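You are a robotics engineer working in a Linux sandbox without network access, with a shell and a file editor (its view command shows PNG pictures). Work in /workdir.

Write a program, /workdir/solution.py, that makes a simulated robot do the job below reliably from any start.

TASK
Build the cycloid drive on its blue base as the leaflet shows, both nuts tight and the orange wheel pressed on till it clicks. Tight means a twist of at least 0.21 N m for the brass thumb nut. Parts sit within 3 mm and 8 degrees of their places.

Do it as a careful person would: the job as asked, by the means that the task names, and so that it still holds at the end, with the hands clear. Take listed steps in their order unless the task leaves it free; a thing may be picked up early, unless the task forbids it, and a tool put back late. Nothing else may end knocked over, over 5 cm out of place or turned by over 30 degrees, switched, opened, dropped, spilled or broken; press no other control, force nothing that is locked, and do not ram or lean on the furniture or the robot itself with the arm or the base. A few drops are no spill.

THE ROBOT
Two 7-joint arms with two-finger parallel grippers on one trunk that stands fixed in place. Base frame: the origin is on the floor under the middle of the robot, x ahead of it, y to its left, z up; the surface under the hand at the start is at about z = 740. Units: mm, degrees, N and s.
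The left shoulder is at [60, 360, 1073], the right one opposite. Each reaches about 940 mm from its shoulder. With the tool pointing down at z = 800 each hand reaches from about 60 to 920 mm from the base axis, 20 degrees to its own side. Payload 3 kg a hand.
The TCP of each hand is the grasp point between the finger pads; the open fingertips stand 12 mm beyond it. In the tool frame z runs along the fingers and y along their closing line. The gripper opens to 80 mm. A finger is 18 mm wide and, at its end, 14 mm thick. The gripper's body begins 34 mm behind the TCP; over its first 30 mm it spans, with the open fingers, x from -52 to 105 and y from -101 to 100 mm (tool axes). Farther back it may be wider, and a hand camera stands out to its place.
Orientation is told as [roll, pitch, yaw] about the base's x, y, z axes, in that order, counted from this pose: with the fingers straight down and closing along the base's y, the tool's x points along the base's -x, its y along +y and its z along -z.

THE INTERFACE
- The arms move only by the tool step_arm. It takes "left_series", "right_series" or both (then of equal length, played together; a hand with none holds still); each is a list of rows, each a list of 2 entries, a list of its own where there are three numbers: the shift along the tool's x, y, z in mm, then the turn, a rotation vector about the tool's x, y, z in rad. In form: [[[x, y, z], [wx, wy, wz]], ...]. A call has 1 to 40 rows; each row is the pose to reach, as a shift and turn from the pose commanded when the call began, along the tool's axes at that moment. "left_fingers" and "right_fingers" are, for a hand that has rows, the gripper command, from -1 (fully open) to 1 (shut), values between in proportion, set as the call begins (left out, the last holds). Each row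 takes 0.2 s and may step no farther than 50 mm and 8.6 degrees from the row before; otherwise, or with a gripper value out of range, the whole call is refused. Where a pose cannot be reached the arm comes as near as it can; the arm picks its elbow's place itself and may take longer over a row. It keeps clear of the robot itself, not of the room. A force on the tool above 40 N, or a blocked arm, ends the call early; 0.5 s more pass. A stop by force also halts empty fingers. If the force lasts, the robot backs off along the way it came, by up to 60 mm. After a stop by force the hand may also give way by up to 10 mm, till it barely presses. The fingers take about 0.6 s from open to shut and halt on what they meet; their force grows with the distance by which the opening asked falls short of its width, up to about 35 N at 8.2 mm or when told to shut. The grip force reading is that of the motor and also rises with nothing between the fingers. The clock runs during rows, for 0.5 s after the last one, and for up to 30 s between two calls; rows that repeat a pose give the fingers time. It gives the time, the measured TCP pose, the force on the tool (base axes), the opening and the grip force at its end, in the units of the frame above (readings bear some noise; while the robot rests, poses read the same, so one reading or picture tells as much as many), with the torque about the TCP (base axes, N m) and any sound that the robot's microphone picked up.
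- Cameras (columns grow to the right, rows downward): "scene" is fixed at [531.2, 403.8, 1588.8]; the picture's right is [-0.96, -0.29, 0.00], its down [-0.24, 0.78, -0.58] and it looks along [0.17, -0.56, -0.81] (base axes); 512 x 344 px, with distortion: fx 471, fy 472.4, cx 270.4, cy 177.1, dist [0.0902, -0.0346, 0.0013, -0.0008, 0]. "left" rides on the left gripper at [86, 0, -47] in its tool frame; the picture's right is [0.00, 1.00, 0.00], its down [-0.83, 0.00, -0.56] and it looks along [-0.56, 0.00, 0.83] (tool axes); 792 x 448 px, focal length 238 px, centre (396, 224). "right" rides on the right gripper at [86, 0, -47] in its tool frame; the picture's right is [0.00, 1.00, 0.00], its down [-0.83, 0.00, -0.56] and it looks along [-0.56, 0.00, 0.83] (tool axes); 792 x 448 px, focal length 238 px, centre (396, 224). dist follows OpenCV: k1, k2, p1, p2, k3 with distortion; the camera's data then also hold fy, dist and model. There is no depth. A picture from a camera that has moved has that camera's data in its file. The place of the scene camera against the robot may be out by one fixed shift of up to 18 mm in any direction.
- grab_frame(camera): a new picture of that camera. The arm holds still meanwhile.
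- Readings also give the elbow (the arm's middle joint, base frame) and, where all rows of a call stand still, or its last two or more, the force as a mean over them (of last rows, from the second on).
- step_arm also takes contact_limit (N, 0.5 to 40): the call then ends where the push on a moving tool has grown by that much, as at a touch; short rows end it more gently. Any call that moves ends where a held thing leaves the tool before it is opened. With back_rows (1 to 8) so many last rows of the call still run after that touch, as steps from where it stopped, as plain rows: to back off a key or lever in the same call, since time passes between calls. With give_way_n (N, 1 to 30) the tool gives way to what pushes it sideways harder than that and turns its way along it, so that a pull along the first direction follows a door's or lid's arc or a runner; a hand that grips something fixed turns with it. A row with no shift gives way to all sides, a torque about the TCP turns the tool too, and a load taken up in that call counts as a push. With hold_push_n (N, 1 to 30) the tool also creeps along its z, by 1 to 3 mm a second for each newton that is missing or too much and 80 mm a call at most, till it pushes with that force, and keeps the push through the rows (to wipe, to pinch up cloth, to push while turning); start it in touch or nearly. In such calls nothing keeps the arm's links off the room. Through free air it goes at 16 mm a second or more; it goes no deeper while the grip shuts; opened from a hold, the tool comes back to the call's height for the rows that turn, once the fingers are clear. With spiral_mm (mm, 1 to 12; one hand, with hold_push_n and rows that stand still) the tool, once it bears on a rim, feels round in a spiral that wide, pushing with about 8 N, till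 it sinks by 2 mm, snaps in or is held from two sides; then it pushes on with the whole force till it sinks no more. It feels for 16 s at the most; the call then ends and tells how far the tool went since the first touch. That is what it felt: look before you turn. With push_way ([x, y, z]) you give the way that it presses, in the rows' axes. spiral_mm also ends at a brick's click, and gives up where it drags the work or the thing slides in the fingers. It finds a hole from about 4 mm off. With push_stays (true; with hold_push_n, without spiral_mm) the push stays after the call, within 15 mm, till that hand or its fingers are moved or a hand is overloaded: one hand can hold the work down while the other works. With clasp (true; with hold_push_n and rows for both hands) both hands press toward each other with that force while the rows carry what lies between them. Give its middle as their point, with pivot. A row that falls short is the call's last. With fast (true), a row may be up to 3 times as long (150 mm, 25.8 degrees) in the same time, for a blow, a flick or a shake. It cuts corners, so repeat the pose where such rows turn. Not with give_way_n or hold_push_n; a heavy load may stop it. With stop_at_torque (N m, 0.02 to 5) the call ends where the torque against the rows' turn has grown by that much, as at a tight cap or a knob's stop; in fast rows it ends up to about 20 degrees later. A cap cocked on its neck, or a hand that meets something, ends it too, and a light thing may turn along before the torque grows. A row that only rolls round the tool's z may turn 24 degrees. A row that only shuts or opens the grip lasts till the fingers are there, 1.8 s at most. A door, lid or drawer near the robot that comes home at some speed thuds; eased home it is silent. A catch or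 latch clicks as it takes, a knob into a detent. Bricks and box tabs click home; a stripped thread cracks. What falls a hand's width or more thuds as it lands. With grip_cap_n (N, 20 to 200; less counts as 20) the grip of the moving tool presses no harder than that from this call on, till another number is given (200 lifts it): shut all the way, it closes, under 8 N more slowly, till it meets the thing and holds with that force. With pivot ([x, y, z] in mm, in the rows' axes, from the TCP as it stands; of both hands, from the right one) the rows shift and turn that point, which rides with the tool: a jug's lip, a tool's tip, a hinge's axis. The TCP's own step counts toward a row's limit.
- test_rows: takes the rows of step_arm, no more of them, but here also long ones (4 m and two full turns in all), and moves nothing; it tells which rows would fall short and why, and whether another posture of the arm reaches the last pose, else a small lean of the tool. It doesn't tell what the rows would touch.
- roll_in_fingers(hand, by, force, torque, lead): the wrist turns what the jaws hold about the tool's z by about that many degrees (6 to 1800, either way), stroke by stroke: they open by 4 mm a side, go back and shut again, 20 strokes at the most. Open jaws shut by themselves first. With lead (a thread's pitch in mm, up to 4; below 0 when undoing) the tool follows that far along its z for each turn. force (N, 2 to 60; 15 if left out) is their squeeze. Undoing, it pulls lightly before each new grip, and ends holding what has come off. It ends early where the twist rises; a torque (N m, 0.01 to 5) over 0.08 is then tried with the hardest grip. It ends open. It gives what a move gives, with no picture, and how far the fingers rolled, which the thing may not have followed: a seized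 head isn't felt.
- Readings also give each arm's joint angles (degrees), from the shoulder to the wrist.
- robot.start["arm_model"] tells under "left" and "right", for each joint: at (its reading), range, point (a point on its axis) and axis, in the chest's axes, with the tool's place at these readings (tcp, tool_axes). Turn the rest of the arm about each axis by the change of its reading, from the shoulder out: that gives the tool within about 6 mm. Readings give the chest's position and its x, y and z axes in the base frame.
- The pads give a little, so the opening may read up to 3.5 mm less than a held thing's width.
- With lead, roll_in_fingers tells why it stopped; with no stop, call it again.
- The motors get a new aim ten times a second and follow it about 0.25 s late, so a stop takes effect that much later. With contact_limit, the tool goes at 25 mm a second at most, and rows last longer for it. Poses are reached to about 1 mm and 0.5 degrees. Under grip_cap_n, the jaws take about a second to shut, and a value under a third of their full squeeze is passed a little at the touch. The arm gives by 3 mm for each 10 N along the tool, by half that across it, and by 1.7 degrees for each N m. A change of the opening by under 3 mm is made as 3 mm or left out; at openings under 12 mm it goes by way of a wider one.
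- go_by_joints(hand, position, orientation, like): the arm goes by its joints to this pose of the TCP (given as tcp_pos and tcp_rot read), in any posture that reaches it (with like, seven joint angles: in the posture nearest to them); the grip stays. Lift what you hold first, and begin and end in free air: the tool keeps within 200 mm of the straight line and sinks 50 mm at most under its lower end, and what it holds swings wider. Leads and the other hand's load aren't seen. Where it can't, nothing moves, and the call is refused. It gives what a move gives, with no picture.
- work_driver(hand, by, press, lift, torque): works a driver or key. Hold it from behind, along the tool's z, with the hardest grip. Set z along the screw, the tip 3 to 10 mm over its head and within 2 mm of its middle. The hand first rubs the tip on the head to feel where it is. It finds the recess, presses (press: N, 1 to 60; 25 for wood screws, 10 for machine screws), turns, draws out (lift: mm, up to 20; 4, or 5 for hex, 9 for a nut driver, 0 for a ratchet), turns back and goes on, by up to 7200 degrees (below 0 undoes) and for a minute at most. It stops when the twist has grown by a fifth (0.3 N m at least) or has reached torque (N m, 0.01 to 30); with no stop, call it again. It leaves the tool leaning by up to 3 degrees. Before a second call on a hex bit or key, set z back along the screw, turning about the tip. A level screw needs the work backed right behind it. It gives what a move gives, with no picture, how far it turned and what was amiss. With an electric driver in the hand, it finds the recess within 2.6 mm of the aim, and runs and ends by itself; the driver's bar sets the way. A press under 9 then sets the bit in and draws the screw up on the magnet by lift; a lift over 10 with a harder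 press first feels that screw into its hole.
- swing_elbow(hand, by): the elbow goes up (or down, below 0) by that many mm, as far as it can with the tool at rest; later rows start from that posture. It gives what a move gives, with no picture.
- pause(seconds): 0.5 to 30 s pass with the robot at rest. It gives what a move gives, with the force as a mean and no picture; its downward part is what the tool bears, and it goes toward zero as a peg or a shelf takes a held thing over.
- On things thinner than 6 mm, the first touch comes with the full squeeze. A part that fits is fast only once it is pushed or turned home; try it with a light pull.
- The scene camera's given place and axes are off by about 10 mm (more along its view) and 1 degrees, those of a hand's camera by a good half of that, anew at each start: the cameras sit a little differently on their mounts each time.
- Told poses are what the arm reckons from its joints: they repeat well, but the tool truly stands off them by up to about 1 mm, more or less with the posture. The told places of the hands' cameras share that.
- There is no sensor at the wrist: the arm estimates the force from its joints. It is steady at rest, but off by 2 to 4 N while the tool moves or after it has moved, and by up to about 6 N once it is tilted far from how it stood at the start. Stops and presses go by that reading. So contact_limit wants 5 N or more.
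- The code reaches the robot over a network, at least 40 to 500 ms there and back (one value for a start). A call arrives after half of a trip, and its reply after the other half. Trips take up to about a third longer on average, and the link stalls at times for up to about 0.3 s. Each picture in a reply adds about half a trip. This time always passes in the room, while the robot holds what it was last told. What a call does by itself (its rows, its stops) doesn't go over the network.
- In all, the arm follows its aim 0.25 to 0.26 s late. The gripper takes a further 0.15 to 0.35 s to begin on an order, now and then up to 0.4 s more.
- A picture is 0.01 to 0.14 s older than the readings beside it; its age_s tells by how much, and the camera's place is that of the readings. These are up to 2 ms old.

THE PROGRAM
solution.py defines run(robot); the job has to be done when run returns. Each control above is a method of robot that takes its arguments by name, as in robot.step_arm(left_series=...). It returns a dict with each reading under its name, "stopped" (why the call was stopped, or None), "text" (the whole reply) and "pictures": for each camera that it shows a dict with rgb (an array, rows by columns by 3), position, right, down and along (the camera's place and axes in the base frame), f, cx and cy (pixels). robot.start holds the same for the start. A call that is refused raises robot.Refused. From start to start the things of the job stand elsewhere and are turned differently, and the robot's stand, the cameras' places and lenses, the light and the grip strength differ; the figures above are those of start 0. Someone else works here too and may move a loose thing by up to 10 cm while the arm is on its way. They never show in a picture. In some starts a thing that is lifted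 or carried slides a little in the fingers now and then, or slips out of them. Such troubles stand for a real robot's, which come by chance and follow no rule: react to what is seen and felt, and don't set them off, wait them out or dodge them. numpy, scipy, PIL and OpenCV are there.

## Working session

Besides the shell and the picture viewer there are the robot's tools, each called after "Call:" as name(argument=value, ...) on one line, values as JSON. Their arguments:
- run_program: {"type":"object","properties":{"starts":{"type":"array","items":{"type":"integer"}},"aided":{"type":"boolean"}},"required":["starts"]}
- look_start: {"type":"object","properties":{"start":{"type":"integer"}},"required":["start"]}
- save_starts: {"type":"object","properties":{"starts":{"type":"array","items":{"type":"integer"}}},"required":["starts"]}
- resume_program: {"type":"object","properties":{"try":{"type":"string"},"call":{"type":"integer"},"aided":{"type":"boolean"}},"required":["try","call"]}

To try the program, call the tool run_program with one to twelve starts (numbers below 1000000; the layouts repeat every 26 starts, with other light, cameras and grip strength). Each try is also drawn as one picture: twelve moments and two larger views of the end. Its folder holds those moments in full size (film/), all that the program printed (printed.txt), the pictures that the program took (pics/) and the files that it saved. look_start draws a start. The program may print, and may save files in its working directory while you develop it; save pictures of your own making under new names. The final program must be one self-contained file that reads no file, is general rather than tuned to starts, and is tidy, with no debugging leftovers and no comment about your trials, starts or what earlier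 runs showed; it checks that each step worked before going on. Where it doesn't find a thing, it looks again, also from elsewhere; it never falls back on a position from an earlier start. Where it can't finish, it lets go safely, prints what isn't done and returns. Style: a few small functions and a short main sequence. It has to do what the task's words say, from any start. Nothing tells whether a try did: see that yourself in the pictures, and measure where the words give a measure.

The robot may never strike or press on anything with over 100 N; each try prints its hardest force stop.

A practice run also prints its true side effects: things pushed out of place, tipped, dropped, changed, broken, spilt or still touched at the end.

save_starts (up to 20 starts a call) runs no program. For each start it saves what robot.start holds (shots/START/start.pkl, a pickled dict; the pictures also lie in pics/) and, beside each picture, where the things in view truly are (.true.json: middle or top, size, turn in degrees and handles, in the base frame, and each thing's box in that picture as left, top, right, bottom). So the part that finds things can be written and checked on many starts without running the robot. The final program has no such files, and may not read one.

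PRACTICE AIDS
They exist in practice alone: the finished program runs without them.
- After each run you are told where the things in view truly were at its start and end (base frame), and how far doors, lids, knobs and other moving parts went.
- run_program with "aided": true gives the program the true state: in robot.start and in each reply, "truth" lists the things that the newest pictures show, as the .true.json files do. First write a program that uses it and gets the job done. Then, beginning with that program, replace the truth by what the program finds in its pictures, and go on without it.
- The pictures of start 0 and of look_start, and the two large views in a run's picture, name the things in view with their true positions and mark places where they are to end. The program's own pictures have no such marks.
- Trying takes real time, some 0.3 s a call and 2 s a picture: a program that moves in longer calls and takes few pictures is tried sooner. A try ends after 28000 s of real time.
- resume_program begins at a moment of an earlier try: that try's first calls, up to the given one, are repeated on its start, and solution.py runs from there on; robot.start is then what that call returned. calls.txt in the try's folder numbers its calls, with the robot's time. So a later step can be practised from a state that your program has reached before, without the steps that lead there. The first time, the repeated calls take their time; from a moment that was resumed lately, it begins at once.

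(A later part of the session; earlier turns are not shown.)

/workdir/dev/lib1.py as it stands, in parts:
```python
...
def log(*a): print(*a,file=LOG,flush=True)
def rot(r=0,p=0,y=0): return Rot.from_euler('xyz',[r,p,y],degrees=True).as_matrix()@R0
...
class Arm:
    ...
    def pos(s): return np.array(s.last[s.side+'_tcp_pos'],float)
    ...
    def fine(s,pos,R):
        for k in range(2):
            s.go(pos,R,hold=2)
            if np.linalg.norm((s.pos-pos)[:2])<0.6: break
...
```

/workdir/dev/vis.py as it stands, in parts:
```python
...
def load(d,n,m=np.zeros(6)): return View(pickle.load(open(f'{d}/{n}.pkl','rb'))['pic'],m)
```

View /workdir/pics/a.png

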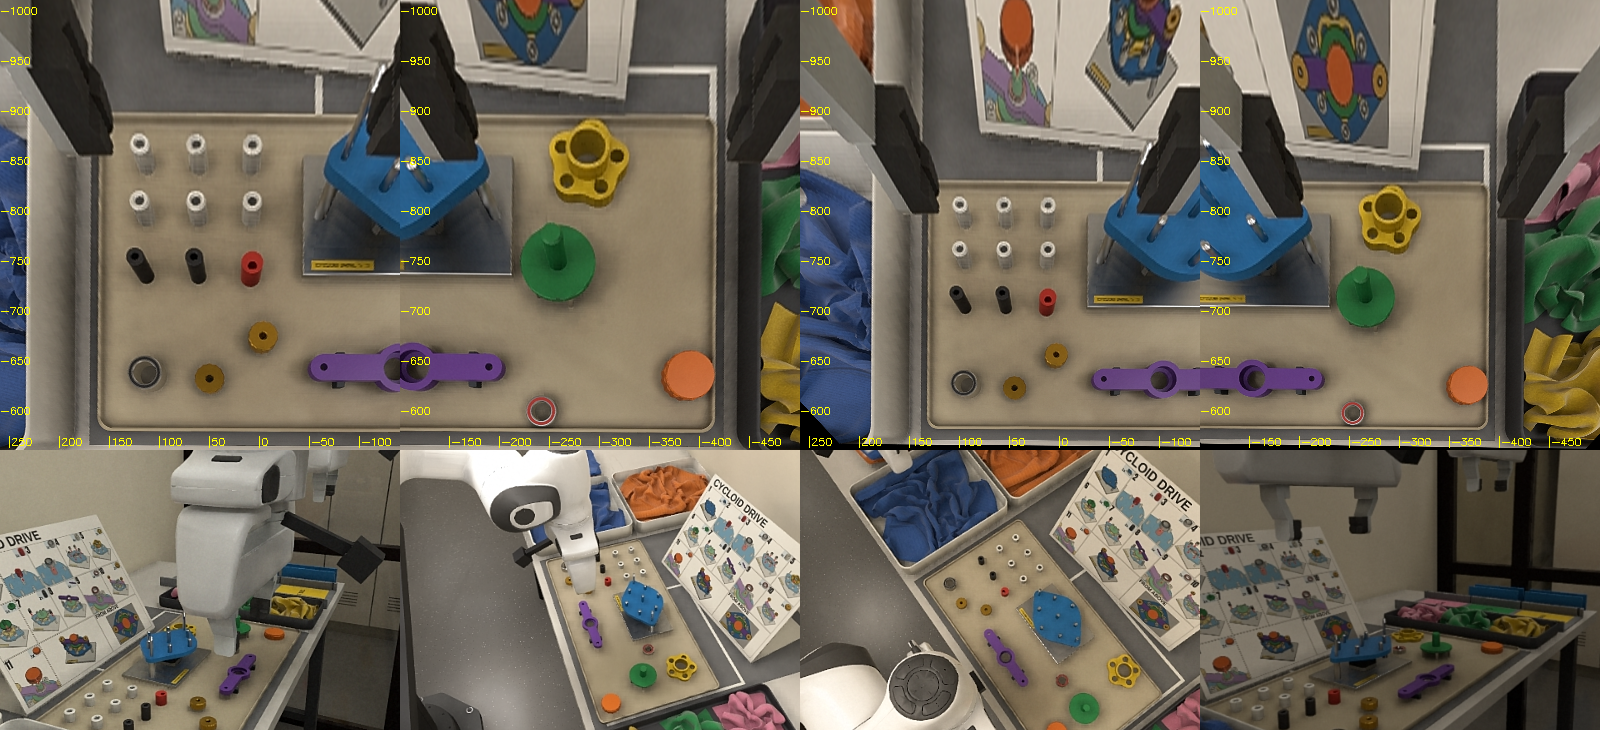

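```bash
mkdir -p /workdir/src; cd /workdir; cat > src/a_model.py <<'E'
"""Builds the cycloid drive on its blue base, in the order of the leaflet.

Lengths are in mm, angles in degrees, forces in N and torques in N m.
"""
from dataclasses import dataclass, replace

import cv2
import numpy as np
from scipy.optimize import least_squares
from scipy.spatial.transform import Rotation

UP = np.array([0.0, 0.0, 1.0])


class Trouble(Exception):
    """A step did not work and cannot be put right."""


def spin(yaw, pitch=0.0):
    """Turn about the vertical, after a lean that swings a downward axis ahead."""
    return Rotation.from_euler("ZY", [yaw, -pitch], degrees=True).as_matrix()


def heading(angle):
    """Level unit vectors for one or more angles."""
    angle = np.radians(angle)
    return np.stack([np.cos(angle), np.sin(angle), 0 * angle], -1)


def bearing(vector):
    return np.degrees(np.arctan2(vector[1], vector[0]))


def wrap(angle, period=360):
    return (angle + period / 2) % period - period / 2


def gap(a, b):
    """Level distance between two points."""
    return np.hypot(a[0] - b[0], a[1] - b[1])


# ---------------------------------------------------------------- the kit

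TABLE = 740
STAND = 50           # from the tray's floor to the top of the blue plate
TRAY_HALF = np.array([155.0, 286.0])
PIN_CIRCLE, POST_SPAN, HOLE_CIRCLE, THROW = 46.0, 70.0, 28.4, 3.4


def wall(corners, low, high, count, closed=True):
    """Edge points (x, y, low, high, normal x, normal y) along a path with the thing on its left."""
    path = np.vstack([corners, corners[:1]]) if closed else np.array(corners, float)
    run = np.r_[0, np.cumsum(np.linalg.norm(np.diff(path, axis=0), axis=1))]
    at = (np.arange(count) + 0.5) / count * run[-1]
    here, behind, ahead = (np.c_[np.interp(at + d, run, path[:, 0]), np.interp(at + d, run, path[:, 1])]
                           for d in (0, -0.3, 0.3))
    way = (ahead - behind) / np.linalg.norm(ahead - behind, axis=1, keepdims=True)
    return np.c_[here, np.full(count, low), np.full(count, high), way[:, 1], -way[:, 0]]


def circle(radius, centre=(0, 0)):
    return np.reshape(radius, (-1, 1)) * heading(np.arange(360.0))[:, :2] + centre[:2]


def drum(radius, low, high, count=40):
    return wall(circle(radius), low, high, count)


def hole(radius, low, high, centre=(0, 0), count=20):
    return wall(circle(radius, centre)[::-1], low, high, count)


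def hull(*shapes):
    return cv2.convexHull(np.vstack(shapes).astype(np.float32))[:, 0].astype(float)


def disc_edges():
    turn = np.arange(360.0) + 36
    path = PIN_CIRCLE * heading(turn) - THROW * heading(6 * (turn - 36) + 36)
    rim = wall(path[:, :2], 0, 7, 70)
    rim[:, :2] -= 9.1 * rim[:, 4:]
    return np.vstack([rim] + [hole(6.9, 0, 7, HOLE_CIRCLE * heading(72.0 * k), 10) for k in range(5)])


def bridge_edges():
    bar = wall(hull(circle(12, (-69.6, 0)), circle(12, (69.6, 0))), 0, 8, 90)
    boss = drum(21.5, 0, 8)
    return np.vstack([bar[abs(bar[:, 0]) > 20], boss[abs(boss[:, 1]) > 14]])


@dataclass(frozen=True, eq=False)
class Kind:
    name: str
    tone: str             # the colour that its edges enclose
    contrast: float       # the step in that tone which counts as a full edge
    edges: np.ndarray
    radius: float
    height: float
    period: float = 0     # after this turn it looks the same; 0 if it is round
    width: float = 0      # between the fingers
    grip: float = 0       # height of the TCP over its foot
    rest: float = 0       # height of its foot over the tray


BASE = Kind("base", "blue", 0.6,
            wall(hull(circle(56.6), circle(11.9, (0, 69.8)), circle(11.9, (0, -69.8))), -8, 0, 120), 82, 0, 180)
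TRAY = Kind("tray", "beige", 0.12,
            wall(TRAY_HALF * [[1, 1], [-1, 1], [-1, -1], [1, -1]], 0, 3, 100), 286, 3, 180)
CAM = Kind("cam", "red", 0.6, drum(9.9, 0, 19), 10, 19, width=20, grip=16)
CAM_BEARING = Kind("cam bearing", "dark", 0.35, np.vstack([drum(14.2, 16, 16), hole(12.2, 16, 16, count=40)]),
                   16, 16, width=32, grip=15)
ROLLER = Kind("roller", "light", 0.3, np.vstack([drum(8.2, 17.3, 17.3, 24), hole(4.3, 16.5, 16.5, count=24)]),
              9, 18, width=18, grip=17)
DISC = Kind("lobed disc", "yellow", 0.6, disc_edges(), 40.5, 18, 72, width=40, grip=22.5)
HUB = Kind("hub", "green", 0.4, drum(34, 19, 23, 60), 34, 50, width=17, grip=42)
SPACER = Kind("spacer", "dark", 0.7, drum(8, 0, 25.5), 8, 25.5, width=16, grip=24)
BRIDGE = Kind("bridge", "purple", 0.4, bridge_edges(), 82, 8, 180, width=43, grip=13, rest=10)
TOP_BEARING = Kind("top bearing", "red", 0.25, np.vstack([drum(13.2, 10, 10), hole(10.7, 10, 10, count=40)]),
                   15, 10, width=30, grip=13.5)
NUT = Kind("nut", "yellow", 0.5, drum(13.6, 5.5, 14.5), 14, 15, width=28, grip=14.5)
WHEEL = Kind("wheel", "red", 0.35, drum(23.3, 0.5, 13.5), 23.5, 14, width=47, grip=14)
PARTS = CAM, CAM_BEARING, ROLLER, DISC, HUB, SPACER, BRIDGE, TOP_BEARING, NUT, WHEEL


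@dataclass(eq=False)
class Thing:
    kind: Kind
    pos: np.ndarray       # the middle of its foot; of the base, the middle of the plate's top
    yaw: float = 0.0
    score: float = 0.0    # the share of its edges that a picture showed

    def at(self, x=0.0, y=0.0, z=0.0):
        return self.pos + spin(self.yaw) @ [x, y, z]


E
cat > src/b_vision.py <<'E'
# ---------------------------------------------------------------- seeing

CAMERA_PLACE = np.array([86.0, 0.0, -47.0])
CAMERA_AXES = np.array([[0, 1, 0], [-0.8271, 0, -0.5621], [-0.5621, 0, 0.8271]]).T
TONES = {
    "light": lambda r, g, b: g,
    "dark": lambda r, g, b: -np.maximum(np.maximum(r, g), b),
    "red": lambda r, g, b: r - np.maximum(g, b),
    "green": lambda r, g, b: g - np.maximum(r, b),
    "blue": lambda r, g, b: np.minimum(g, b) - r,
    "yellow": lambda r, g, b: np.minimum(r, g) - b,
    "purple": lambda r, g, b: np.minimum(r, b) - g,
    "beige": lambda r, g, b: np.minimum(r - b, 0.45),
}


def sample(image, pixels):
    flat = np.asarray(pixels, np.float32).reshape(-1, 2)
    padded = np.resize(flat, (len(flat) // 1024 + 1, 1024, 2))
    values = cv2.remap(image, padded, None, cv2.INTER_LINEAR, borderMode=cv2.BORDER_REPLICATE)
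    return values.reshape(-1, *image.shape[2:])[:len(flat)].reshape(pixels.shape[:-1] + image.shape[2:])


class Shot:
    """A picture of a hand's camera, with the pose of the tool that it was taken from.

    mount is the camera's error: a shift and a turn in its own axes, and a zoom in per cent.
    """

    def __init__(self, picture, pos, rot, opening, mount):
        self.rgb = cv2.GaussianBlur(picture["rgb"].astype(np.float32), (0, 0), 0.6)
        self.focal, self.centre = picture["f"], np.array([picture["cx"], picture["cy"]])
        self.pos, self.rot, self.opening, self.mount = pos, rot, opening, mount
        self.tones = {}

    def tone(self, name):
        if name not in self.tones:
            self.tones[name] = TONES[name](*cv2.split(np.log(self.rgb + 10)))
        return self.tones[name]

    @property
    def eye(self):
        return self.pos + self.rot @ (CAMERA_PLACE + CAMERA_AXES @ self.mount[:3])

    def project(self, points):
        axes = self.rot @ CAMERA_AXES @ Rotation.from_rotvec(self.mount[3:6], degrees=True).as_matrix()
        seen = (points - self.eye) @ axes
        zoom = self.focal * (1 + self.mount[6] / 100)
        return self.centre + zoom * seen[..., :2] / np.maximum(seen[..., 2:], 1)

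    def shows(self, pixels):
        return (abs(pixels - self.centre) < self.centre - 4).all(-1)


def silhouette(shot, kind, pos, rot):
    """The edge points of a thing as the camera sees them, their outward normals and their tangents."""
    edges = kind.edges
    eye = (shot.eye - pos) @ rot
    facing = ((eye[:2] - edges[:, :2]) * edges[:, 4:]).sum(1) > 0
    points = np.c_[edges[:, :2], np.where(facing, edges[:, 2], edges[:, 3])]
    normals = np.c_[edges[:, 4:], np.zeros(len(edges))]
    return pos + points @ rot.T, normals @ rot.T, np.cross(UP, normals) @ rot.T


def pad_edges(shot):
    """The same for the dark finger pads."""
    lines = [((9.13, 2, 10.17), (9.13, 7, 10.17), (0, 0, 1)), ((9.13, 9.45, 8), (9.13, 9.45, -4), (0, 1, 0)),
             ((7.5, 8.13, -5.29), (-6, 8.13, -5.29), (0, 1, 0)), ((-7.8, 1.5, -5.29), (-7.8, 6.5, -5.29), (-1, 0, 0))]
    rows = [(np.add(point, [0, shot.opening / 2, 0]) * side, np.multiply(out, side), np.subtract(b, a) * side / 10)
            for a, b, out in lines for side in ([1, 1, 1], [1, -1, 1]) for point in np.linspace(a, b, 8)]
    points, normals, tangents = np.transpose(rows, (1, 0, 2)) @ shot.rot.T
    return shot.pos + points, normals, tangents


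def across(shot, points, normals, tangents):
    """Pixels of edge points, and the unit steps that cross the edges outward in the picture."""
    pixels = shot.project(points)
    steps = (shot.project(points + 0.1 * tangents) - pixels)[:, ::-1] * [1, -1]
    steps *= np.sign(((shot.project(points + 0.1 * normals) - pixels) * steps).sum(1))[:, None]
    return pixels, steps / (np.linalg.norm(steps, axis=1, keepdims=True) + 1e-12)


def find_edges(shot, tone, contrast, edges, reach):
    """Where the edges really lie, within reach pixels: pixels, directions across, and how clearly each shows."""
    pixels, steps = across(shot, *edges)
    offsets = np.arange(-reach - 2.5, reach + 2.6, 0.25)
    lines = pixels[:, None] + offsets[:, None] * steps[:, None]
    tones, colours, offsets = sample(shot.tone(tone), lines), sample(shot.rgb, lines), offsets[5:-5]
    clear = np.clip((tones[:, :-10] - tones[:, 10:]) / contrast, 0, 1) * shot.shows(pixels)[:, None]
    slope = np.linalg.norm(colours[:, 3:-7] - colours[:, 7:-3], axis=2)
    best = np.argmax(clear * np.sqrt(slope) * np.exp(-0.5 * (offsets / reach) ** 2), 1)[:, None]
    crest = np.clip(slope - 0.6 * np.take_along_axis(slope, best, 1), 0, None) * (abs(offsets - offsets[best]) < 1.3)
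    shift = (crest * offsets).sum(1) / (crest.sum(1) + 1e-9)
    return pixels + shift[:, None] * steps, steps, np.take_along_axis(clear, best, 1)[:, 0]


def fit_edges(model, guess, spread, reaches=(3, 2, 1.5)):
    """Varies the numbers in guess, by about spread, till the model's edges lie on those in the pictures.

    model(numbers) lists (shot, tone, contrast, edges). Gives the numbers and the share of edges that fit.
    """
    guess, spread = np.array(guess, float), np.array(spread, float)
    change = np.zeros(len(guess))
    for reach in reaches:
        found = [find_edges(*part, reach) for part in model(guess + change * spread)]
        pixels, steps, clear = (np.concatenate(column) for column in zip(*found))

        def misses(change):
            now = np.concatenate([shot.project(edges[0]) for shot, _, _, edges in model(guess + change * spread)])
            return ((now - pixels) * steps).sum(1)

        def costs(change):
            miss = misses(change) / (0.25 * reach)
            return np.r_[np.sign(miss) * clear * np.sqrt(np.log1p(miss ** 2)), change]

        change = least_squares(costs, change, diff_step=None, max_nfev=8).x
    return guess + change * spread, np.mean(clear * (abs(misses(change)) < 1.2))


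def refine(shot, thing, spread=(3, 3, 0.01, 5), reaches=(3, 2, 1.5)):
    """The thing, moved (x, y, z, yaw) to where the picture shows it."""
    kind = thing.kind

    def model(x):
        return [(shot, kind.tone, kind.contrast, silhouette(shot, kind, x[:3], spin(x[3])))]

    spread = np.multiply(spread, [1, 1, 1, kind.period > 0])
    x, score = fit_edges(model, [*thing.pos, thing.yaw], spread, reaches)
    return Thing(kind, x[:3], x[3], score)


def search(shot, thing, span, turn):
    """The thing, moved to the best match within span mm and turn degrees, from coarse to fine."""
    kind, tone = thing.kind, shot.tone(thing.kind.tone)
    while span > 1.5:
        step = span / 5
        shifts = np.mgrid[-5:6, -5:6, 0:1].reshape(3, -1).T * step
        turn_step = np.degrees(step / kind.radius)
        tried = []
        for yaw in thing.yaw + (np.arange(-turn, turn + 1e-6, turn_step) if kind.period else np.zeros(1)):
            points, normals, _ = silhouette(shot, kind, thing.pos, spin(yaw))
            inner, outer = (shot.project(points + side * max(step, 1) * normals + shifts[:, None]) for side in (-1, 1))
            rise = (sample(tone, inner) - sample(tone, outer)) * shot.shows(inner) / kind.contrast
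            scores = np.tanh(rise).mean(1)
            tried.append(Thing(kind, thing.pos + shifts[scores.argmax()], yaw, scores.max()))
        thing = max(tried, key=lambda t: t.score)
        span, turn = 1.5 * step, 1.5 * turn_step
    return thing


def detect(shot, kind, centre, half, least=0.6):
    """All things of a kind that stand at the height of centre, within half (x, y) of it; the clearest first."""
    cell = max(1.5, kind.radius / 15)
    grid = centre + np.moveaxis(np.mgrid[-half[0]:half[0]:cell, -half[1]:half[1]:cell, 0:1][..., 0], 0, -1)
    pixels = shot.project(grid + kind.edges[:, 2:4].mean() * UP)
    tone = sample(shot.tone(kind.tone), pixels)
    tone = np.where(shot.shows(pixels), tone - np.median(tone), 0).astype(np.float32)
    if kind.edges[0, 2] == kind.edges[0, 3]:
        size = int(kind.radius / cell) + 2
        kernel = np.zeros((2 * size + 1, 2 * size + 1), np.float32)
        for side in (-1, 1):
            spots = np.round((kind.edges[:, :2] + side * kind.edges[:, 4:]) / cell).astype(int) + size
            np.add.at(kernel, tuple(spots.T), -side / len(spots))
        blobs, span = cv2.filter2D(tone, -1, kernel), 3
    else:
        blobs = cv2.GaussianBlur(tone, (0, 0), 0.6 * min(kind.radius, 130) / cell)
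        span = np.clip(0.3 * kind.radius, 7, 60)
    peaks = (blobs == cv2.dilate(blobs, np.ones((9, 9)))) & (blobs > 0.2 * kind.contrast)
    found = []
    for seed in grid[peaks][np.argsort(-blobs[peaks])][:30]:
        thing = search(shot, Thing(kind, seed), span, kind.period / 2)
        if thing.score > 0.6 * least:
            found.append(refine(shot, thing))
    found = sorted((t for t in found if t.score > least), key=lambda t: -t.score)
    return [t for i, t in enumerate(found) if all(gap(t.pos, u.pos) > kind.radius for u in found[:i])]


def rough_mount(shot):
    """The camera's shift on its mount, from where it shows the finger pads."""
    points, normals, _ = pad_edges(shot)
    shifts = np.mgrid[-16:16:0.8, -16:16:0.8, -22:22:1.5].reshape(3, -1).T
    moved = points - (shifts @ (shot.rot @ CAMERA_AXES).T)[:, None]
    inner, outer = (sample(shot.tone("dark"), shot.project(moved + side * normals)) for side in (-1, 1))
    return np.r_[shifts[np.tanh((inner - outer) / 0.5).mean(1).argmax()], np.zeros(4)]


def fit_mount(shots, base, base_spread):
    """The camera's mount and the base, fitted together to the pads and the plate in several pictures."""

    def model(x):
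        parts = []
        for k, shot in enumerate(shots):
            shot.mount = x[:7]
            place = x[7:10] + x[11 + 3 * k:14 + 3 * k]
            parts += [(shot, "dark", 0.7, pad_edges(shot)),
                      (shot, BASE.tone, BASE.contrast, silhouette(shot, BASE, place, spin(x[10])))]
        return parts

    guess = np.r_[shots[0].mount, base.pos, base.yaw, np.zeros(3 * len(shots))]
    spread = np.r_[[5, 5, 5, 1, 1, 1, 0.3], base_spread, np.full(3 * len(shots), 0.1)]
    x, score = fit_edges(model, guess, spread, (8, 5, 3, 2, 1.5))
    return x[:7], Thing(BASE, x[7:10], x[10], score)


E
cat > dev/lv.py <<'E'
import pickle,glob,time
exec(''.join(open(f).read() for f in sorted(glob.glob('/workdir/src/[a-c]_*.py'))))
from PIL import Image
np.set_printoptions(precision=2,suppress=True,linewidth=200)
STARTS=[0,1,3,4,5,6,8,10,12,17,23,24]
def old(path,mount=np.zeros(7)):
    d=pickle.load(open(path+'.pkl','rb')); s=Shot(d['pic'],d['tcp'],d['R'],d.get('open',80.),mount); s.truth=d.get('truth'); s.raw=d['pic']['rgb']; return s
def draw(shot,pts,box=None,sc=2,col=(255,0,0)):
    im=cv2.resize(shot.raw,None,fx=sc,fy=sc,interpolation=cv2.INTER_CUBIC)
    for p in shot.project(pts): cv2.circle(im,tuple(np.round((p+.5)*sc-.5).astype(int).tolist()),1,col,-1) if sc>2 else cv2.circle(im,tuple(np.round((p+.5)*sc-.5).astype(int).tolist()),0,col,-1)
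    if box is not None:
        x,y,w,h=box; x=int(np.clip(x,0,792-w)); y=int(np.clip(y,0,448-h)); im=im[int(y*sc):int(y*sc)+int(h*sc),int(x*sc):int(x*sc)+int(w*sc)]
    return im
def montage(ims,cols,out='/workdir/pics/a.png'):
    ims=list(ims)
    while len(ims)%cols: ims.append(np.zeros_like(ims[0]))
    Image.fromarray(np.vstack([np.hstack(ims[i:i+cols]) for i in range(0,len(ims),cols)])).save(out)
E
cat > dev/t17.py <<'E'
exec(open('/workdir/dev/lv.py').read())
out={}
for s in STARTS:
    t0=time.time()
    S=[old(f'runs/007_start{s}/sv{k}') for k in range(3)]
    m=rough_mount(S[1]); t1=time.time()
    for v in S: v.mount=m
    b=detect(S[1],BASE,np.array([750,-175,796.]),(200,300),0.4); t2=time.time()
    if not b: print(s,'no base',m); continue
    m2,base=fit_mount(S,b[0],[5,5,5,3]); t3=time.time()
    print(s,m[:3],b[0].pos,round(b[0].score,2),len(b),'|',m2,base.pos,round(wrap(base.yaw,180),2),round(base.score,2),np.diff([t0,t1,t2,t3]))
    L=old(f'runs/007_start{s}/lv0'); L.mount=rough_mount(L); m3,b2=fit_mount([L],base,[.5,.5,.3,.1]); print('   left',m3,b2.pos-base.pos,round(b2.score,2))
    out[s]=(m2,base.pos,base.yaw,m3)
pickle.dump(out,open('dev/cal12.pkl','wb'))
E
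python dev/t17.py
```

```text
0 [ 1.6  0.  -5.5] [ 789.49 -126.38  796.  ] 0.66 1 | [ 2.41  0.09 -6.13  0.3  -0.27  0.3   0.04] [ 788.83 -126.72  795.06] -0.08 0.74 [0.84 0.35 1.45]
   left [-4.51 -4.74 -7.76  0.27  0.4   0.03  0.  ] [-0.06  0.76 -0.11] 0.68
1 [6.4 2.4 3.5] [789.91 -76.23 796.  ] 0.73 1 | [ 6.22  2.32  3.18  0.13  0.09 -0.02  0.03] [788.67 -75.98 796.13] 0.01 0.76 [0.39 0.24 1.59]
   left [-0.6  -5.63  8.62  0.17 -0.11  0.33 -0.14] [-0.51  0.93 -0.29] 0.75
3 [-0.8 -1.6 -7. ] [ 789.84 -177.58  796.  ] 0.64 1 | [-1.62 -2.6  -6.55 -0.24  0.47  0.57  0.03] [ 789.52 -176.19  795.63] -0.0 0.7 [0.62 0.13 1.53]
   left [ -0.13   1.61 -13.93  -0.03   0.23   0.36   0.28] [-0.51  0.94 -0.08] 0.77
4 [4.  4.  0.5] [ 788.35 -174.45  796.  ] 0.64 1 | [ 3.09  3.77  0.27 -0.23  0.28 -0.21  0.46] [ 788.75 -174.95  795.74] -0.05 0.71 [0.53 0.48 1.78]
   left [ 4.68 -0.34 -8.31 -0.5  -0.76  0.72 -0.12] [ 0.26  0.55 -0.09] 0.68
5 [ 0.   5.6 -1. ] [ 787.98 -176.62  796.  ] 0.71 1 | [ 0.31  5.41 -0.78 -0.39 -0.13  0.44  0.24] [ 789.17 -176.5   795.92] -0.05 0.75 [0.39 0.35 1.97]
   left [-1.16 -2.07  0.19 -0.29 -0.16  0.09 -0.09] [-0.27  0.43 -0.19] 0.63
6 [  2.4   7.2 -13. ] [ 789.61 -177.2   796.  ] 0.74 1 | [  2.47   6.52 -12.82  -0.19   0.13   0.31   0.18] [ 789.31 -176.27  795.56] 0.02 0.73 [0.4  0.5  1.67]
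   left [ 2.82 -2.45  1.15 -0.03 -0.16 -0.69 -0.01] [-0.41  0.47 -0.17] 0.7
8 [ -2.4   3.2 -10. ] [ 790.66 -276.27  796.  ] 0.72 1 | [ -2.86   3.99 -10.54   0.29   0.13   0.08   0.27] [ 789.21 -276.11  796.3 ] -0.02 0.74 [0.51 0.14 1.84]
   left [ -0.75   2.83 -12.14   0.25  -0.17   0.04   0.21] [-0.18  0.97 -0.03] 0.76
10 [ 4.   5.6 -5.5] [ 789.25 -126.3   796.  ] 0.74 1 | [ 4.56  4.98 -5.5  -0.29 -0.12 -0.01  0.15] [ 789.08 -125.95  796.7 ] 0.22 0.73 [0.41 0.23 1.69]
   left [-1.94  0.01  0.62  0.31  0.11  0.04 -0.07] [-0.05  0.44 -0.14] 0.74
12 [-2.4  0.   2. ] [ 789.61 -175.41  796.  ] 0.66 1 | [-2.36  0.46  2.26  0.2  -0.05  0.08 -0.1 ] [ 789.5  -175.4   795.53] -0.11 0.71 [0.52 0.24 1.65]
   left [ 0.96  4.65  4.32 -0.32  0.4  -0.43  0.04] [-0.5   0.06 -0.15] 0.66
17 [ 7.2 -2.4  8. ] [ 790.01 -175.93  796.  ] 0.65 1 | [ 7.14 -2.17  8.7  -0.04 -0.2  -0.04 -0.14] [ 788.78 -176.18  796.77] 0.19 0.72 [0.43 0.28 1.77]
   left [-2.    0.15  4.3  -0.24  0.18  0.13 -0.03] [ 0.06  0.46 -0.02] 0.62
23 [-7.2 -1.6 -8.5] [ 790.3  -175.01  796.  ] 0.73 1 | [-7.24 -0.1  -8.85  0.65 -0.23 -0.09 -0.02] [ 789.11 -175.93  795.47] -0.2 0.78 [0.4  0.24 1.73]
   left [ 4.11  1.13 10.81 -0.21  0.22  0.29 -0.14] [-0.22  0.44 -0.14] 0.66
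24 [ -8.   -5.6 -10. ] [ 788.14 -174.32  796.  ] 0.68 1 | [-7.22 -6.88 -9.57 -0.53 -0.34  0.02 -0.27] [ 788.85 -174.89  795.75] -0.07 0.77 [0.56 0.13 1.39]
   left [ 3.18  3.12  7.49 -0.22 -0.04  0.35 -0.05] [-0.1   0.55 -0.07] 0.69
```

```bash
cd /workdir; cat >> dev/lv.py <<'E'
NAMES={'ring roller':ROLLER,'bridge spacer':SPACER,'eccentric cam':CAM,'cam bearing':CAM_BEARING,'lobed disc':DISC,'output hub':HUB,'bearing bridge':BRIDGE,'top bearing':TOP_BEARING,'brass thumb nut':NUT,'output wheel':WHEEL}
def truth(layout):
    import json
    T=[]
    for f in glob.glob(f'/workdir/shots/{layout}/pics/*.true.json')+glob.glob(f'/workdir/shots/{layout}/*.true.json'):
        j=json.load(open(f)); T+=j if isinstance(j,list) else j['things']
    for f in glob.glob(f'/workdir/runs/007_start{layout}/*v*.pkl'): T+=pickle.load(open(f,'rb'))['truth']
    out={}
    for t in T:
        if t['name'] in NAMES: out[(t['name'],*t['centre'][:2])]=Thing(NAMES[t['name']],np.array([*t['centre'][:2],746.+NAMES[t['name']].rest]),t['yaw']-90.*(t['name']!='bearing bridge'))
    return list(out.values())
E
cat > dev/t18.py <<'E'
exec(open('/workdir/dev/lv.py').read())
import collections
cal=pickle.load(open('dev/cal12.pkl','rb'))
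R=collections.defaultdict(list); FP=collections.defaultdict(list); tt=collections.Counter()
for s in STARTS:
    m,bp,by,ml=cal[s]; T=truth(s); y0=round((bp[1]+1)/25)*25; off=bp-[790,y0,796]
    for n in ('sv0','sv2'):
        v=old(f'runs/007_start{s}/{n}',m)
        for k in PARTS:
            t0=time.time(); F=detect(v,k,np.array([735,y0,bp[2]-50+k.rest]),TRAY_HALF,0.35); tt[k.name]+=time.time()-t0
            TT=[t for t in T if t.kind is k]
            for f in F:
                c=[t for t in TT if gap(t.pos+off,f.pos)<6]
                if not c: FP[k.name].append((round(f.score,2),s,n,f.pos[:2].round()-[0,y0]))
            for t in TT:
                if (t.pos[1]-y0>-70 if n=='sv2' else t.pos[1]-y0<=50):
                    c=[f for f in F if gap(t.pos+off,f.pos)<6]
                    if c: R[k.name].append([c[0].score,*(c[0].pos-t.pos-off)[:2],wrap(c[0].yaw-t.yaw,k.period or 1e-9)])
                    else: print('miss',s,n,k.name,t.pos-[0,y0,0])
for k in PARTS:
    r=np.array(R[k.name]); print(k.name,len(r),'score',np.sort(r[:,0])[:3],round(r[:,0].mean(),2),'err',r[:,1:].mean(0),r[:,1:].std(0),'t',round(tt[k.name]/24,2)); print('    FP',sorted(FP[k.name],key=lambda x:-x[0])[:3])
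E
python dev/t18.py
```

```text
cam 12 score [0.95 0.96 0.96] 0.97 err [ 0.25 -0.31 -0.  ] [0.26 0.58 0.  ] t 0.05
    FP [(np.float32(0.55), 0, 'sv0', array([ 601., -118.])), (np.float32(0.48), 6, 'sv0', array([ 645., -162.])), (np.float32(0.47), 1, 'sv0', array([ 693., -112.]))]
cam bearing 12 score [0.79 0.99 1.  ] 0.98 err [ 0.8  -0.36  0.  ] [0.52 0.88 0.  ] t 0.12
    FP [(np.float32(0.42), 6, 'sv2', array([640.,  -1.])), (np.float32(0.41), 8, 'sv2', array([641.,  -2.])), (np.float32(0.4), 4, 'sv2', array([639.,  -2.]))]
roller 72 score [0.78 0.78 0.8 ] 0.95 err [ 0.22 -0.54 -0.  ] [0.42 0.74 0.  ] t 0.53
    FP [(np.float32(0.75), 8, 'sv0', array([ 858., -169.])), (np.float32(0.72), 1, 'sv0', array([ 848., -183.])), (np.float32(0.68), 1, 'sv2', array([733., 134.]))]
lobed disc 12 score [0.61 0.62 0.64] 0.69 err [0.79 1.3  0.06] [1.59 1.48 0.4 ] t 0.16
    FP [(np.float32(0.45), 8, 'sv2', array([ 844., -193.]))]
hub 12 score [0.58 0.62 0.63] 0.71 err [-0.41  0.46 -0.  ] [0.31 0.56 0.  ] t 0.03
    FP []
spacer 24 score [0.54 0.55 0.55] 0.69 err [-0.15 -0.8  -0.  ] [0.8  0.99 0.  ] t 0.18
    FP [(np.float32(0.66), 6, 'sv0', array([ 743., -142.])), (np.float32(0.64), 24, 'sv2', array([633., 238.])), (np.float32(0.6), 5, 'sv2', array([633., 235.]))]
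bridge 24 score [0.71 0.78 0.79] 0.87 err [ 0.39  0.57 -0.07] [0.32 0.61 0.12] t 0.11
    FP []
top bearing 14 score [0.69 0.81 0.85] 0.9 err [-0.05  0.55 -0.  ] [0.17 0.32 0.  ] t 0.07
    FP [(np.float32(0.46), 23, 'sv2', array([ 705., -213.])), (np.float32(0.44), 0, 'sv2', array([ 770., -208.])), (np.float32(0.42), 24, 'sv2', array([ 726., -222.]))]
nut 24 score [0.8  0.83 0.84] 0.91 err [ 0.51 -0.04  0.  ] [0.57 0.65 0.  ] t 0.08
    FP [(np.float32(0.75), 4, 'sv2', array([ 805., -149.])), (np.float32(0.73), 1, 'sv2', array([ 846., -169.])), (np.float32(0.7), 0, 'sv0', array([ 857., -165.]))]Traceback (most recent call last):
  File "/workdir/dev/t18.py", line 21, in <module>
    r=np.array(R[k.name]); print(k.name,len(r),'score',np.sort(r[:,0])[:3],round(r[:,0].mean(),2),'err',r[:,1:].mean(0),r[:,1:].std(0),'t',round(tt[k.name]/24,2)); print('    FP',sorted(FP[k.name],key=lambda x:-x[0])[:3])
                                                               ~^^^^^
IndexError: too many indices for array: array is 1-dimensional, but 2 were indexed
```

```bash
cd /workdir; sed -i 's/"light": lambda r, g, b: g,/"light": lambda r, g, b: np.minimum(np.minimum(r, g), b),/' src/b_vision.py; cat >> dev/lv.py <<'E'
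def overlay(v,t,size=100,sc=3.2,rot=None):
    k=t.kind; e=silhouette(v,k,t.pos,spin(t.yaw) if rot is None else rot); px,st,cl=find_edges(v,k.tone,k.contrast,e,1.5); p0=v.project(e[0])
    c=p0.mean(0); x=int(np.clip(c[0]-size/2,0,792-size)); y=int(np.clip(c[1]-size/2,0,448-size)); sc=320/size
    im=cv2.resize(v.raw[y:y+size,x:x+size],(320,320),interpolation=cv2.INTER_CUBIC)
    for p,c_ in zip(p0,cl): cv2.circle(im,tuple(np.round((p-[x,y]+.5)*sc-.5).astype(int).tolist()),1,(0,255,255) if c_>.8 else (255,0,255) if c_>.4 else (255,0,0),-1)
    cv2.putText(im,f'{t.score:.2f}',(4,14),0,.5,(255,255,255)); return im
E
cat > dev/t19.py <<'E'
exec(open('/workdir/dev/lv.py').read())
cal=pickle.load(open('dev/cal12.pkl','rb')); ims=[]
for s in (0,3,23):
    m,bp,by,ml=cal[s]; y0=round((bp[1]+1)/25)*25
    for k,n,size in ((DISC,'sv0',110),(HUB,'sv0',110),(WHEEL,'sv0',110),(SPACER,'sv3',70),(ROLLER,'sv3',50)):
        v=old(f'runs/007_start{s}/{n}',m); F=detect(v,k,np.array([735,y0,bp[2]-50+k.rest]),TRAY_HALF,0.35)
        ims.append(overlay(v,F[0],size))
montage(ims,5)
E
python dev/t19.py
```

```text
(no output)
```

View /workdir/pics/a.png

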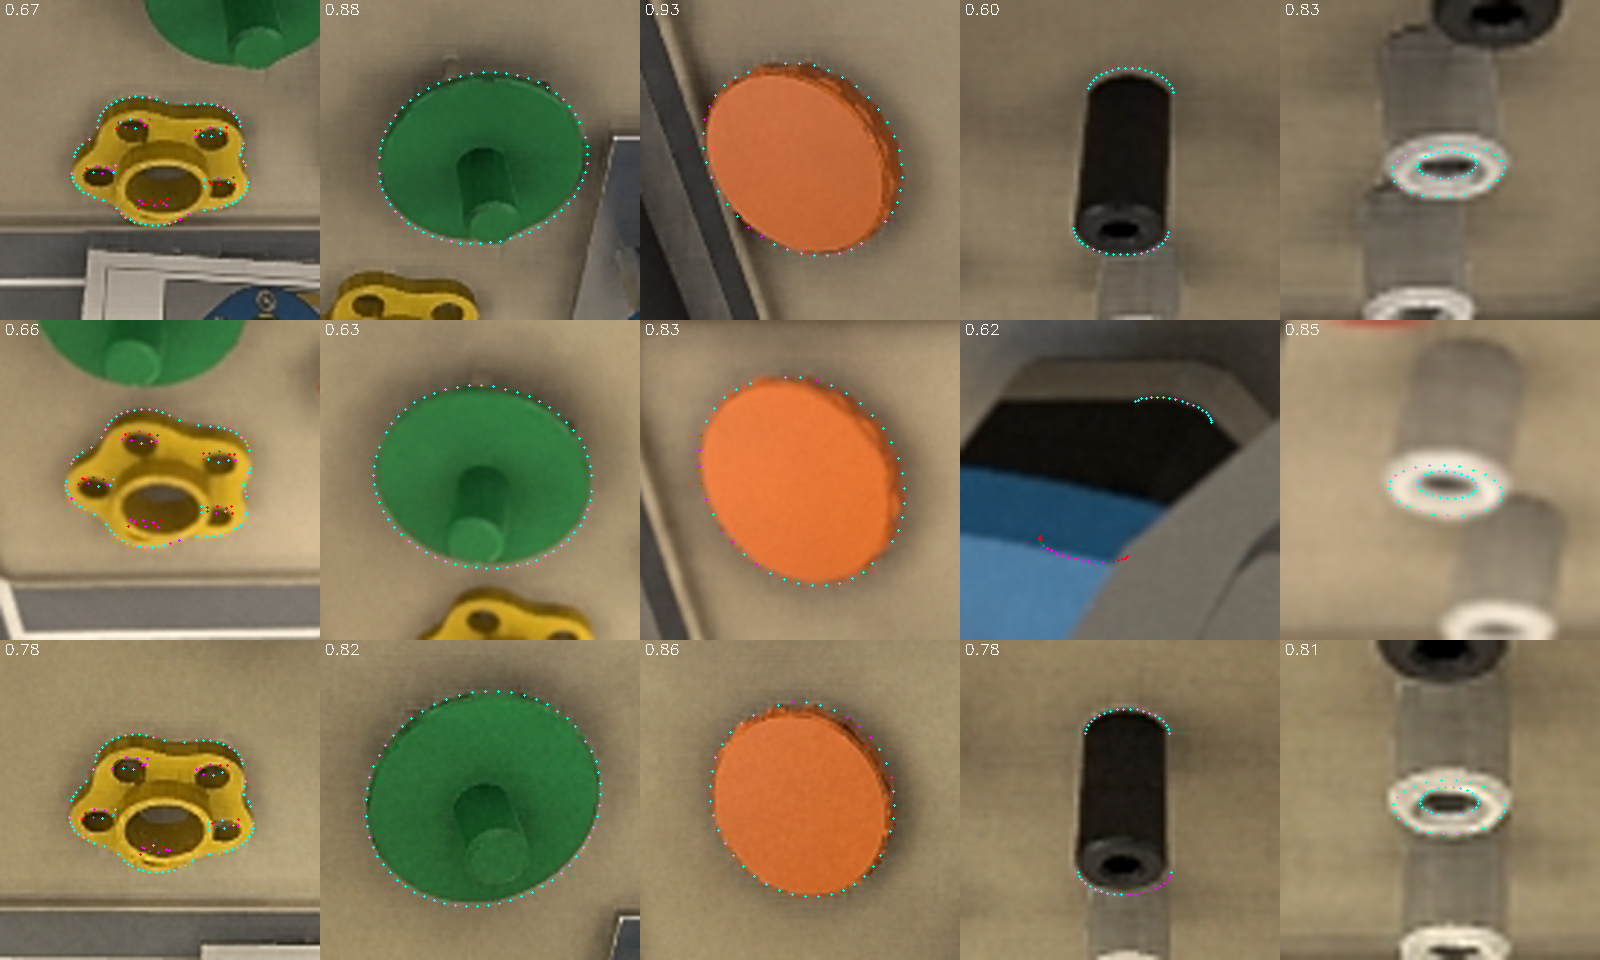

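```bash
cd /workdir; cat > dev/t20.py <<'E'
exec(open('/workdir/dev/lv.py').read())
cal=pickle.load(open('dev/cal12.pkl','rb'))
def disc_e(p):
    turn=np.arange(360.0)+36; path=p[0]*heading(turn)-p[1]*heading(6*(turn-36)+36); rim=wall(path[:,:2],p[3],p[4],70); rim[:,:2]-=p[2]*rim[:,4:]; return rim
def br_e(p):
    bar=wall(hull(circle(12,(-69.6,0)),circle(12,(69.6,0))),p[3],p[4],90); bar=bar[abs(bar[:,0])>20]; bar[:,:2]+=(p[0]-12)*bar[:,4:]; bar[:,0]+=np.sign(bar[:,0])*(p[1]-69.6)
    boss=drum(p[2],p[3],p[4]); return np.vstack([bar,boss[abs(boss[:,5])>.65]])
M={CAM:(lambda p:drum(*p),[9.9,0,19],[1,1,.01]),
 ROLLER:(lambda p:np.vstack([drum(p[0],p[1],p[1],24),hole(p[2],p[3],p[3],count=24)]),[8.8,17,4.3,16.5],[1,1,1,.01]),
 DISC:(disc_e,[46,3.4,9.1,0,7],[1,1,1,1,.01]),HUB:(lambda p:drum(*p,60),[33.6,19,23],[1,1,.01]),
 SPACER:(lambda p:np.vstack([drum(*p[:3]),drum(p[3],25.5,25.5,20)]),[7.8,.8,25,3.3],[1,1,1,1]),BRIDGE:(br_e,[12,69.6,21.5,0,8],[1,1,1,1,.01]),
 NUT:(lambda p:drum(*p),[13.6,5.5,14.5],[1,1,.01]),WHEEL:(lambda p:drum(*p),[23.3,.5,13.5],[1,1,.01]),
 CAM_BEARING:(lambda p:np.vstack([drum(p[0],16,16),hole(p[1],16,16,count=40)]),[14.2,12.2],[1,1]),TOP_BEARING:(lambda p:np.vstack([drum(p[0],10,10),hole(p[1],10,10,count=40)]),[13.2,10.7],[1,1])}
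for k,(f,p0,sp) in M.items():
    P=[]
    for s in STARTS:
        m,bp,by,ml=cal[s]; y0=round((bp[1]+1)/25)*25
        for n in ('sv0','sv1') if k in(DISC,HUB,WHEEL,TOP_BEARING,BRIDGE) else ('sv2','sv3'):
            v=old(f'runs/007_start{s}/{n}',m); F=detect(v,k,np.array([735,y0,bp[2]-50+k.rest]),TRAY_HALF,0.55)
            for t in [t for t in F if gap(t.pos,bp)>110][:1]:
                model=lambda x:[(v,k.tone,k.contrast,silhouette(v,replace(k,edges=f(x[3:])),np.r_[x[:2],t.pos[2]],spin(x[2])))]
                x,sc=fit_edges(model,[*t.pos[:2],t.yaw,*p0],[3,3,3*(k.period>0),*sp]); P.append([*x[3:],sc])
    P=np.array(P); print(k.name,len(P),np.median(P,0),P.std(0))
E
python dev/t20.py
```

```text
cam 22 [ 9.69 -0.01 19.    0.98] [0.14 0.18 0.   0.06]
roller 24 [ 8.97 16.49  3.73 16.5   1.  ] [0.17 0.17 0.21 0.   0.02]
lobed disc 20 [45.87  3.45  9.4  -0.87  7.    0.97] [0.11 0.05 0.09 0.29 0.   0.04]
hub 21 [33.3  19.9  23.    0.98] [0.15 0.55 0.   0.07]
spacer 19 [ 7.56  1.45 25.37  3.03  1.  ] [0.1  0.27 0.25 0.21 0.03]
bridge 12 [11.82 70.14 21.91 -0.07  8.    0.9 ] [0.08 0.19 0.04 0.15 0.   0.04]
nut 24 [13.37  5.05 14.5   0.97] [0.12 0.75 0.   0.03]
wheel 12 [22.76  0.89 13.5   0.9 ] [0.07 0.15 0.   0.04]
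cam bearing 24 [14.35 11.93  1.  ] [0.14 0.08 0.  ]
top bearing 17 [13.48  9.85  1.  ] [0.28 0.51 0.01]
```

```bash
cd /workdir; python - <<'E'
s=open('src/a_model.py').read()
i=s.index('def disc_edges'); j=s.index('@dataclass(frozen')
s=s[:i]+'''def disc_edges():
    turn = np.arange(360.0)
    edges = wall((PIN_CIRCLE * heading(turn + 36) - THROW * heading(6 * turn + 36))[:, :2], 0, 8, 70)
    edges[:, :2] -= 9.5 * edges[:, 4:]
    return edges


def bridge_edges():
    bar = wall(hull(circle(11.8, (-70, 0)), circle(11.8, (70, 0))), 0, 8, 90)
    boss = drum(21.9, 0, 8)
    return np.vstack([bar[abs(bar[:, 0]) > 20], boss[abs(boss[:, 1]) > 14]])


def ring(outer, inner, height):
    return np.vstack([drum(outer, height, height, 32), wall(circle(inner)[::-1], height, height, 32)])


'''+s[j:]
i=s.index('def hole('); j=s.index('def hull(')
s=s[:i]+s[j:]
i=s.index('CAM = Kind'); j=s.index('PARTS =')
s=s[:i]+'''CAM = Kind("cam", "red", 0.6, drum(9.7, 0, 19), 10, 19, width=20, grip=16)
CAM_HOLE = Kind("cam's hole", "dark", 0.3, wall(np.maximum(circle(4.1), [-3.2, -9]), 19, 19, 30), 4, 19)
CAM_BEARING = Kind("cam bearing", "dark", 0.35, ring(14.3, 12, 16), 16, 16, width=32, grip=15)
ROLLER = Kind("roller", "light", 0.3, ring(9, 3.8, 16.5), 9, 18, width=18, grip=17)
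DISC = Kind("lobed disc", "yellow", 0.6, disc_edges(), 40.5, 18, 72, width=40, grip=22.5)
HUB = Kind("hub", "green", 0.4, drum(33.3, 19.5, 23, 60), 34, 50, width=17, grip=42)
SPACER = Kind("spacer", "dark", 0.6, np.vstack([drum(7.6, 1.4, 25.3), drum(3, 25.5, 25.5, 16)]),
              8, 25.5, width=16, grip=24)
BRIDGE = Kind("bridge", "purple", 0.4, bridge_edges(), 82, 8, 180, width=43, grip=13, rest=10)
TOP_BEARING = Kind("top bearing", "red", 0.25, ring(13.4, 10.3, 10), 15, 10, width=30, grip=13.5)
NUT = Kind("nut", "yellow", 0.5, drum(13.4, 5, 14.5), 14, 15, width=28, grip=14.5)
WHEEL = Kind("wheel", "red", 0.35, drum(22.8, 0.8, 13.5), 23.5, 14, width=47, grip=14)
'''+s[j:]
open('src/a_model.py','w').write(s)
E
cat > dev/t21.py <<'E'
exec(open('/workdir/dev/lv.py').read())
cal=pickle.load(open('dev/cal12.pkl','rb')); ims=[]; im2=[]
for s in STARTS:
    m,bp,by,ml=cal[s]; y0=round((bp[1]+1)/25)*25; out=[]
    for n in ('sv2','sv3'):
        v=old(f'runs/007_start{s}/{n}',m); t=detect(v,CAM,np.array([735,y0,bp[2]-50]),TRAY_HALF)[0]
        h=refine(v,search(v,Thing(CAM_HOLE,t.pos),5,0),reaches=(2,1.5)); out+=[bearing(t.pos-h.pos),gap(t.pos,h.pos),h.score]
        if n=='sv2': im2.append(cv2.resize(overlay(v,h,40),(260,260)))
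    print(s,np.array(out))
    v=old(f'runs/007_start{s}/sv1',m); p=v.project(bp+[0,0,20]).astype(int)
    ims.append(cv2.resize(v.raw[p[1]-16:p[1]+16,p[0]-16:p[0]+16],(260,260),interpolation=cv2.INTER_CUBIC))
montage(ims+im2[:6],6)
E
python dev/t21.py
```

```text
0 [ 1.02  3.18  1.   -0.11  3.32  1.  ]
1 [-1.52  3.34  1.   -0.53  3.41  1.  ]Traceback (most recent call last):
  File "/workdir/dev/t21.py", line 6, in <module>
    v=old(f'runs/007_start{s}/{n}',m); t=detect(v,CAM,np.array([735,y0,bp[2]-50]),TRAY_HALF)[0]
                                         ~~~~~~~~~~~~~~~~~~~~~~~~~~~~~~~~~~~~~~~~~~~~~~~~~~~^^^
IndexError: list index out of range
```

View /workdir/pics/a.png

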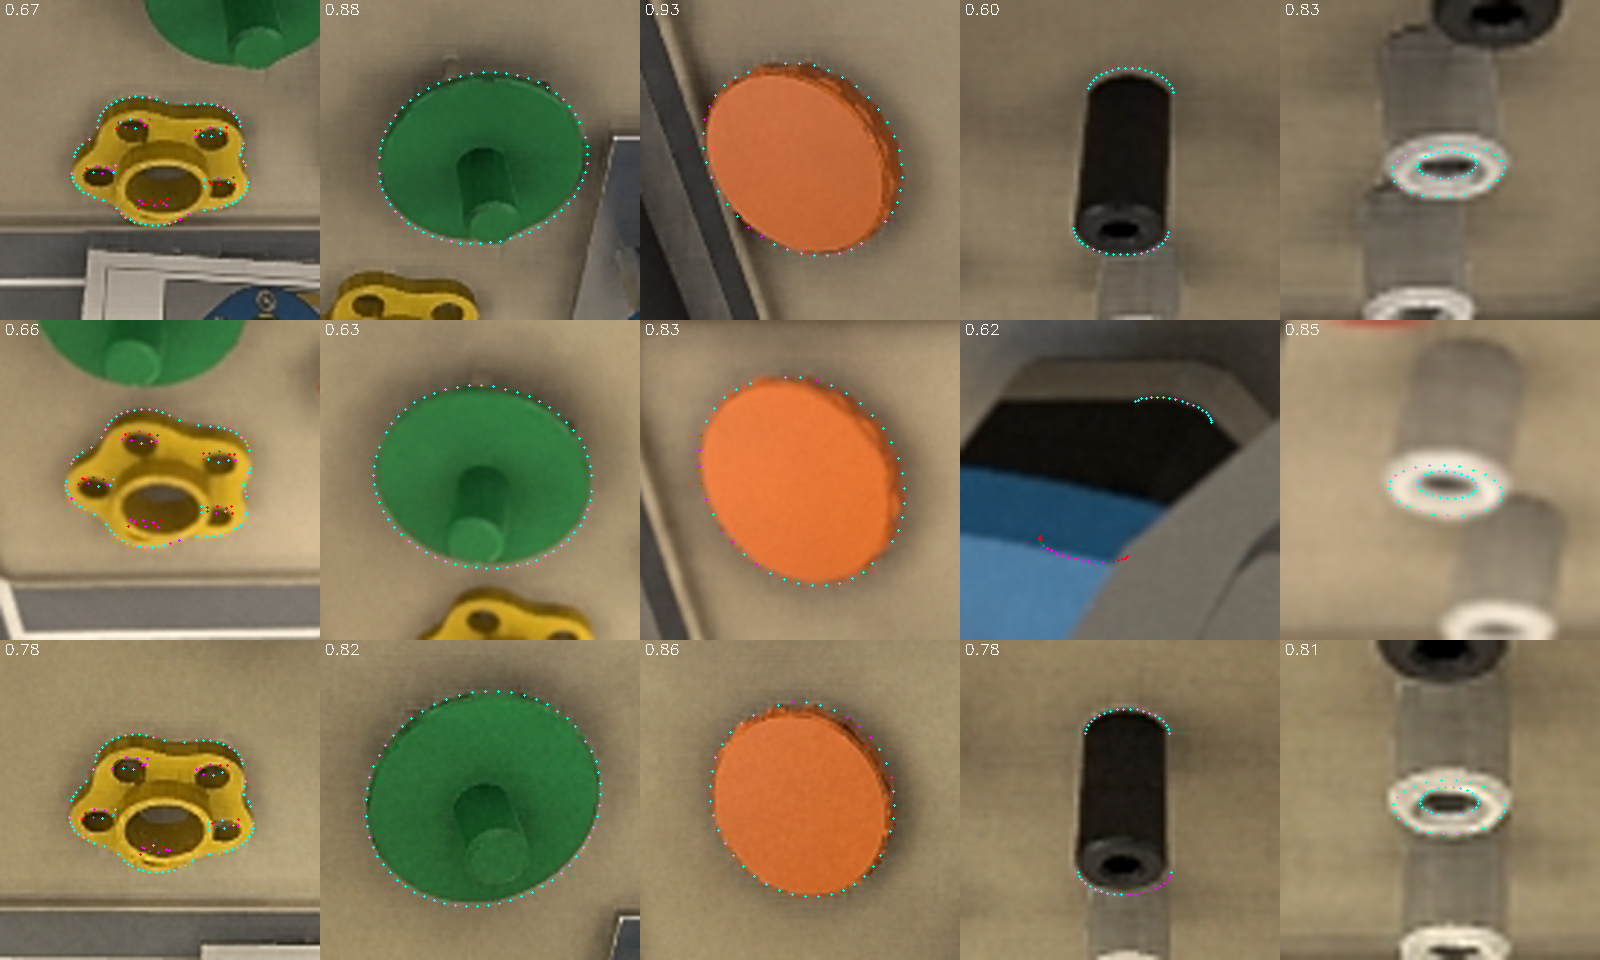

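```bash
cd /workdir; sed -i "s/TRAY_HALF)\[0\]/TRAY_HALF)\n        if not t: continue\n        t=t[0]/" dev/t21.py; python dev/t21.py && echo done
```

```text
0 [ 1.02  3.18  1.   -0.11  3.32  1.  ]
1 [-1.52  3.34  1.   -0.53  3.41  1.  ]
3 [0.58 2.77 1.  ]
4 [-0.49  2.63  1.   -0.45  2.74  1.  ]
5 [0.43 3.24 1.   0.75 3.22 1.  ]
6 [ 0.53  3.3   1.   -0.56  3.31  1.  ]
8 [-0.08  3.28  1.    1.68  3.44  1.  ]
10 [-2.35  3.2   1.    0.58  3.28  1.  ]
12 [0.08 2.83 1.   0.94 3.65 1.  ]
17 [-0.16  3.07  1.   -0.95  3.4   1.  ]
23 [0.1  3.26 1.  ]
24 [-0.83  3.22  1.   36.57  5.22  0.52]
done
```

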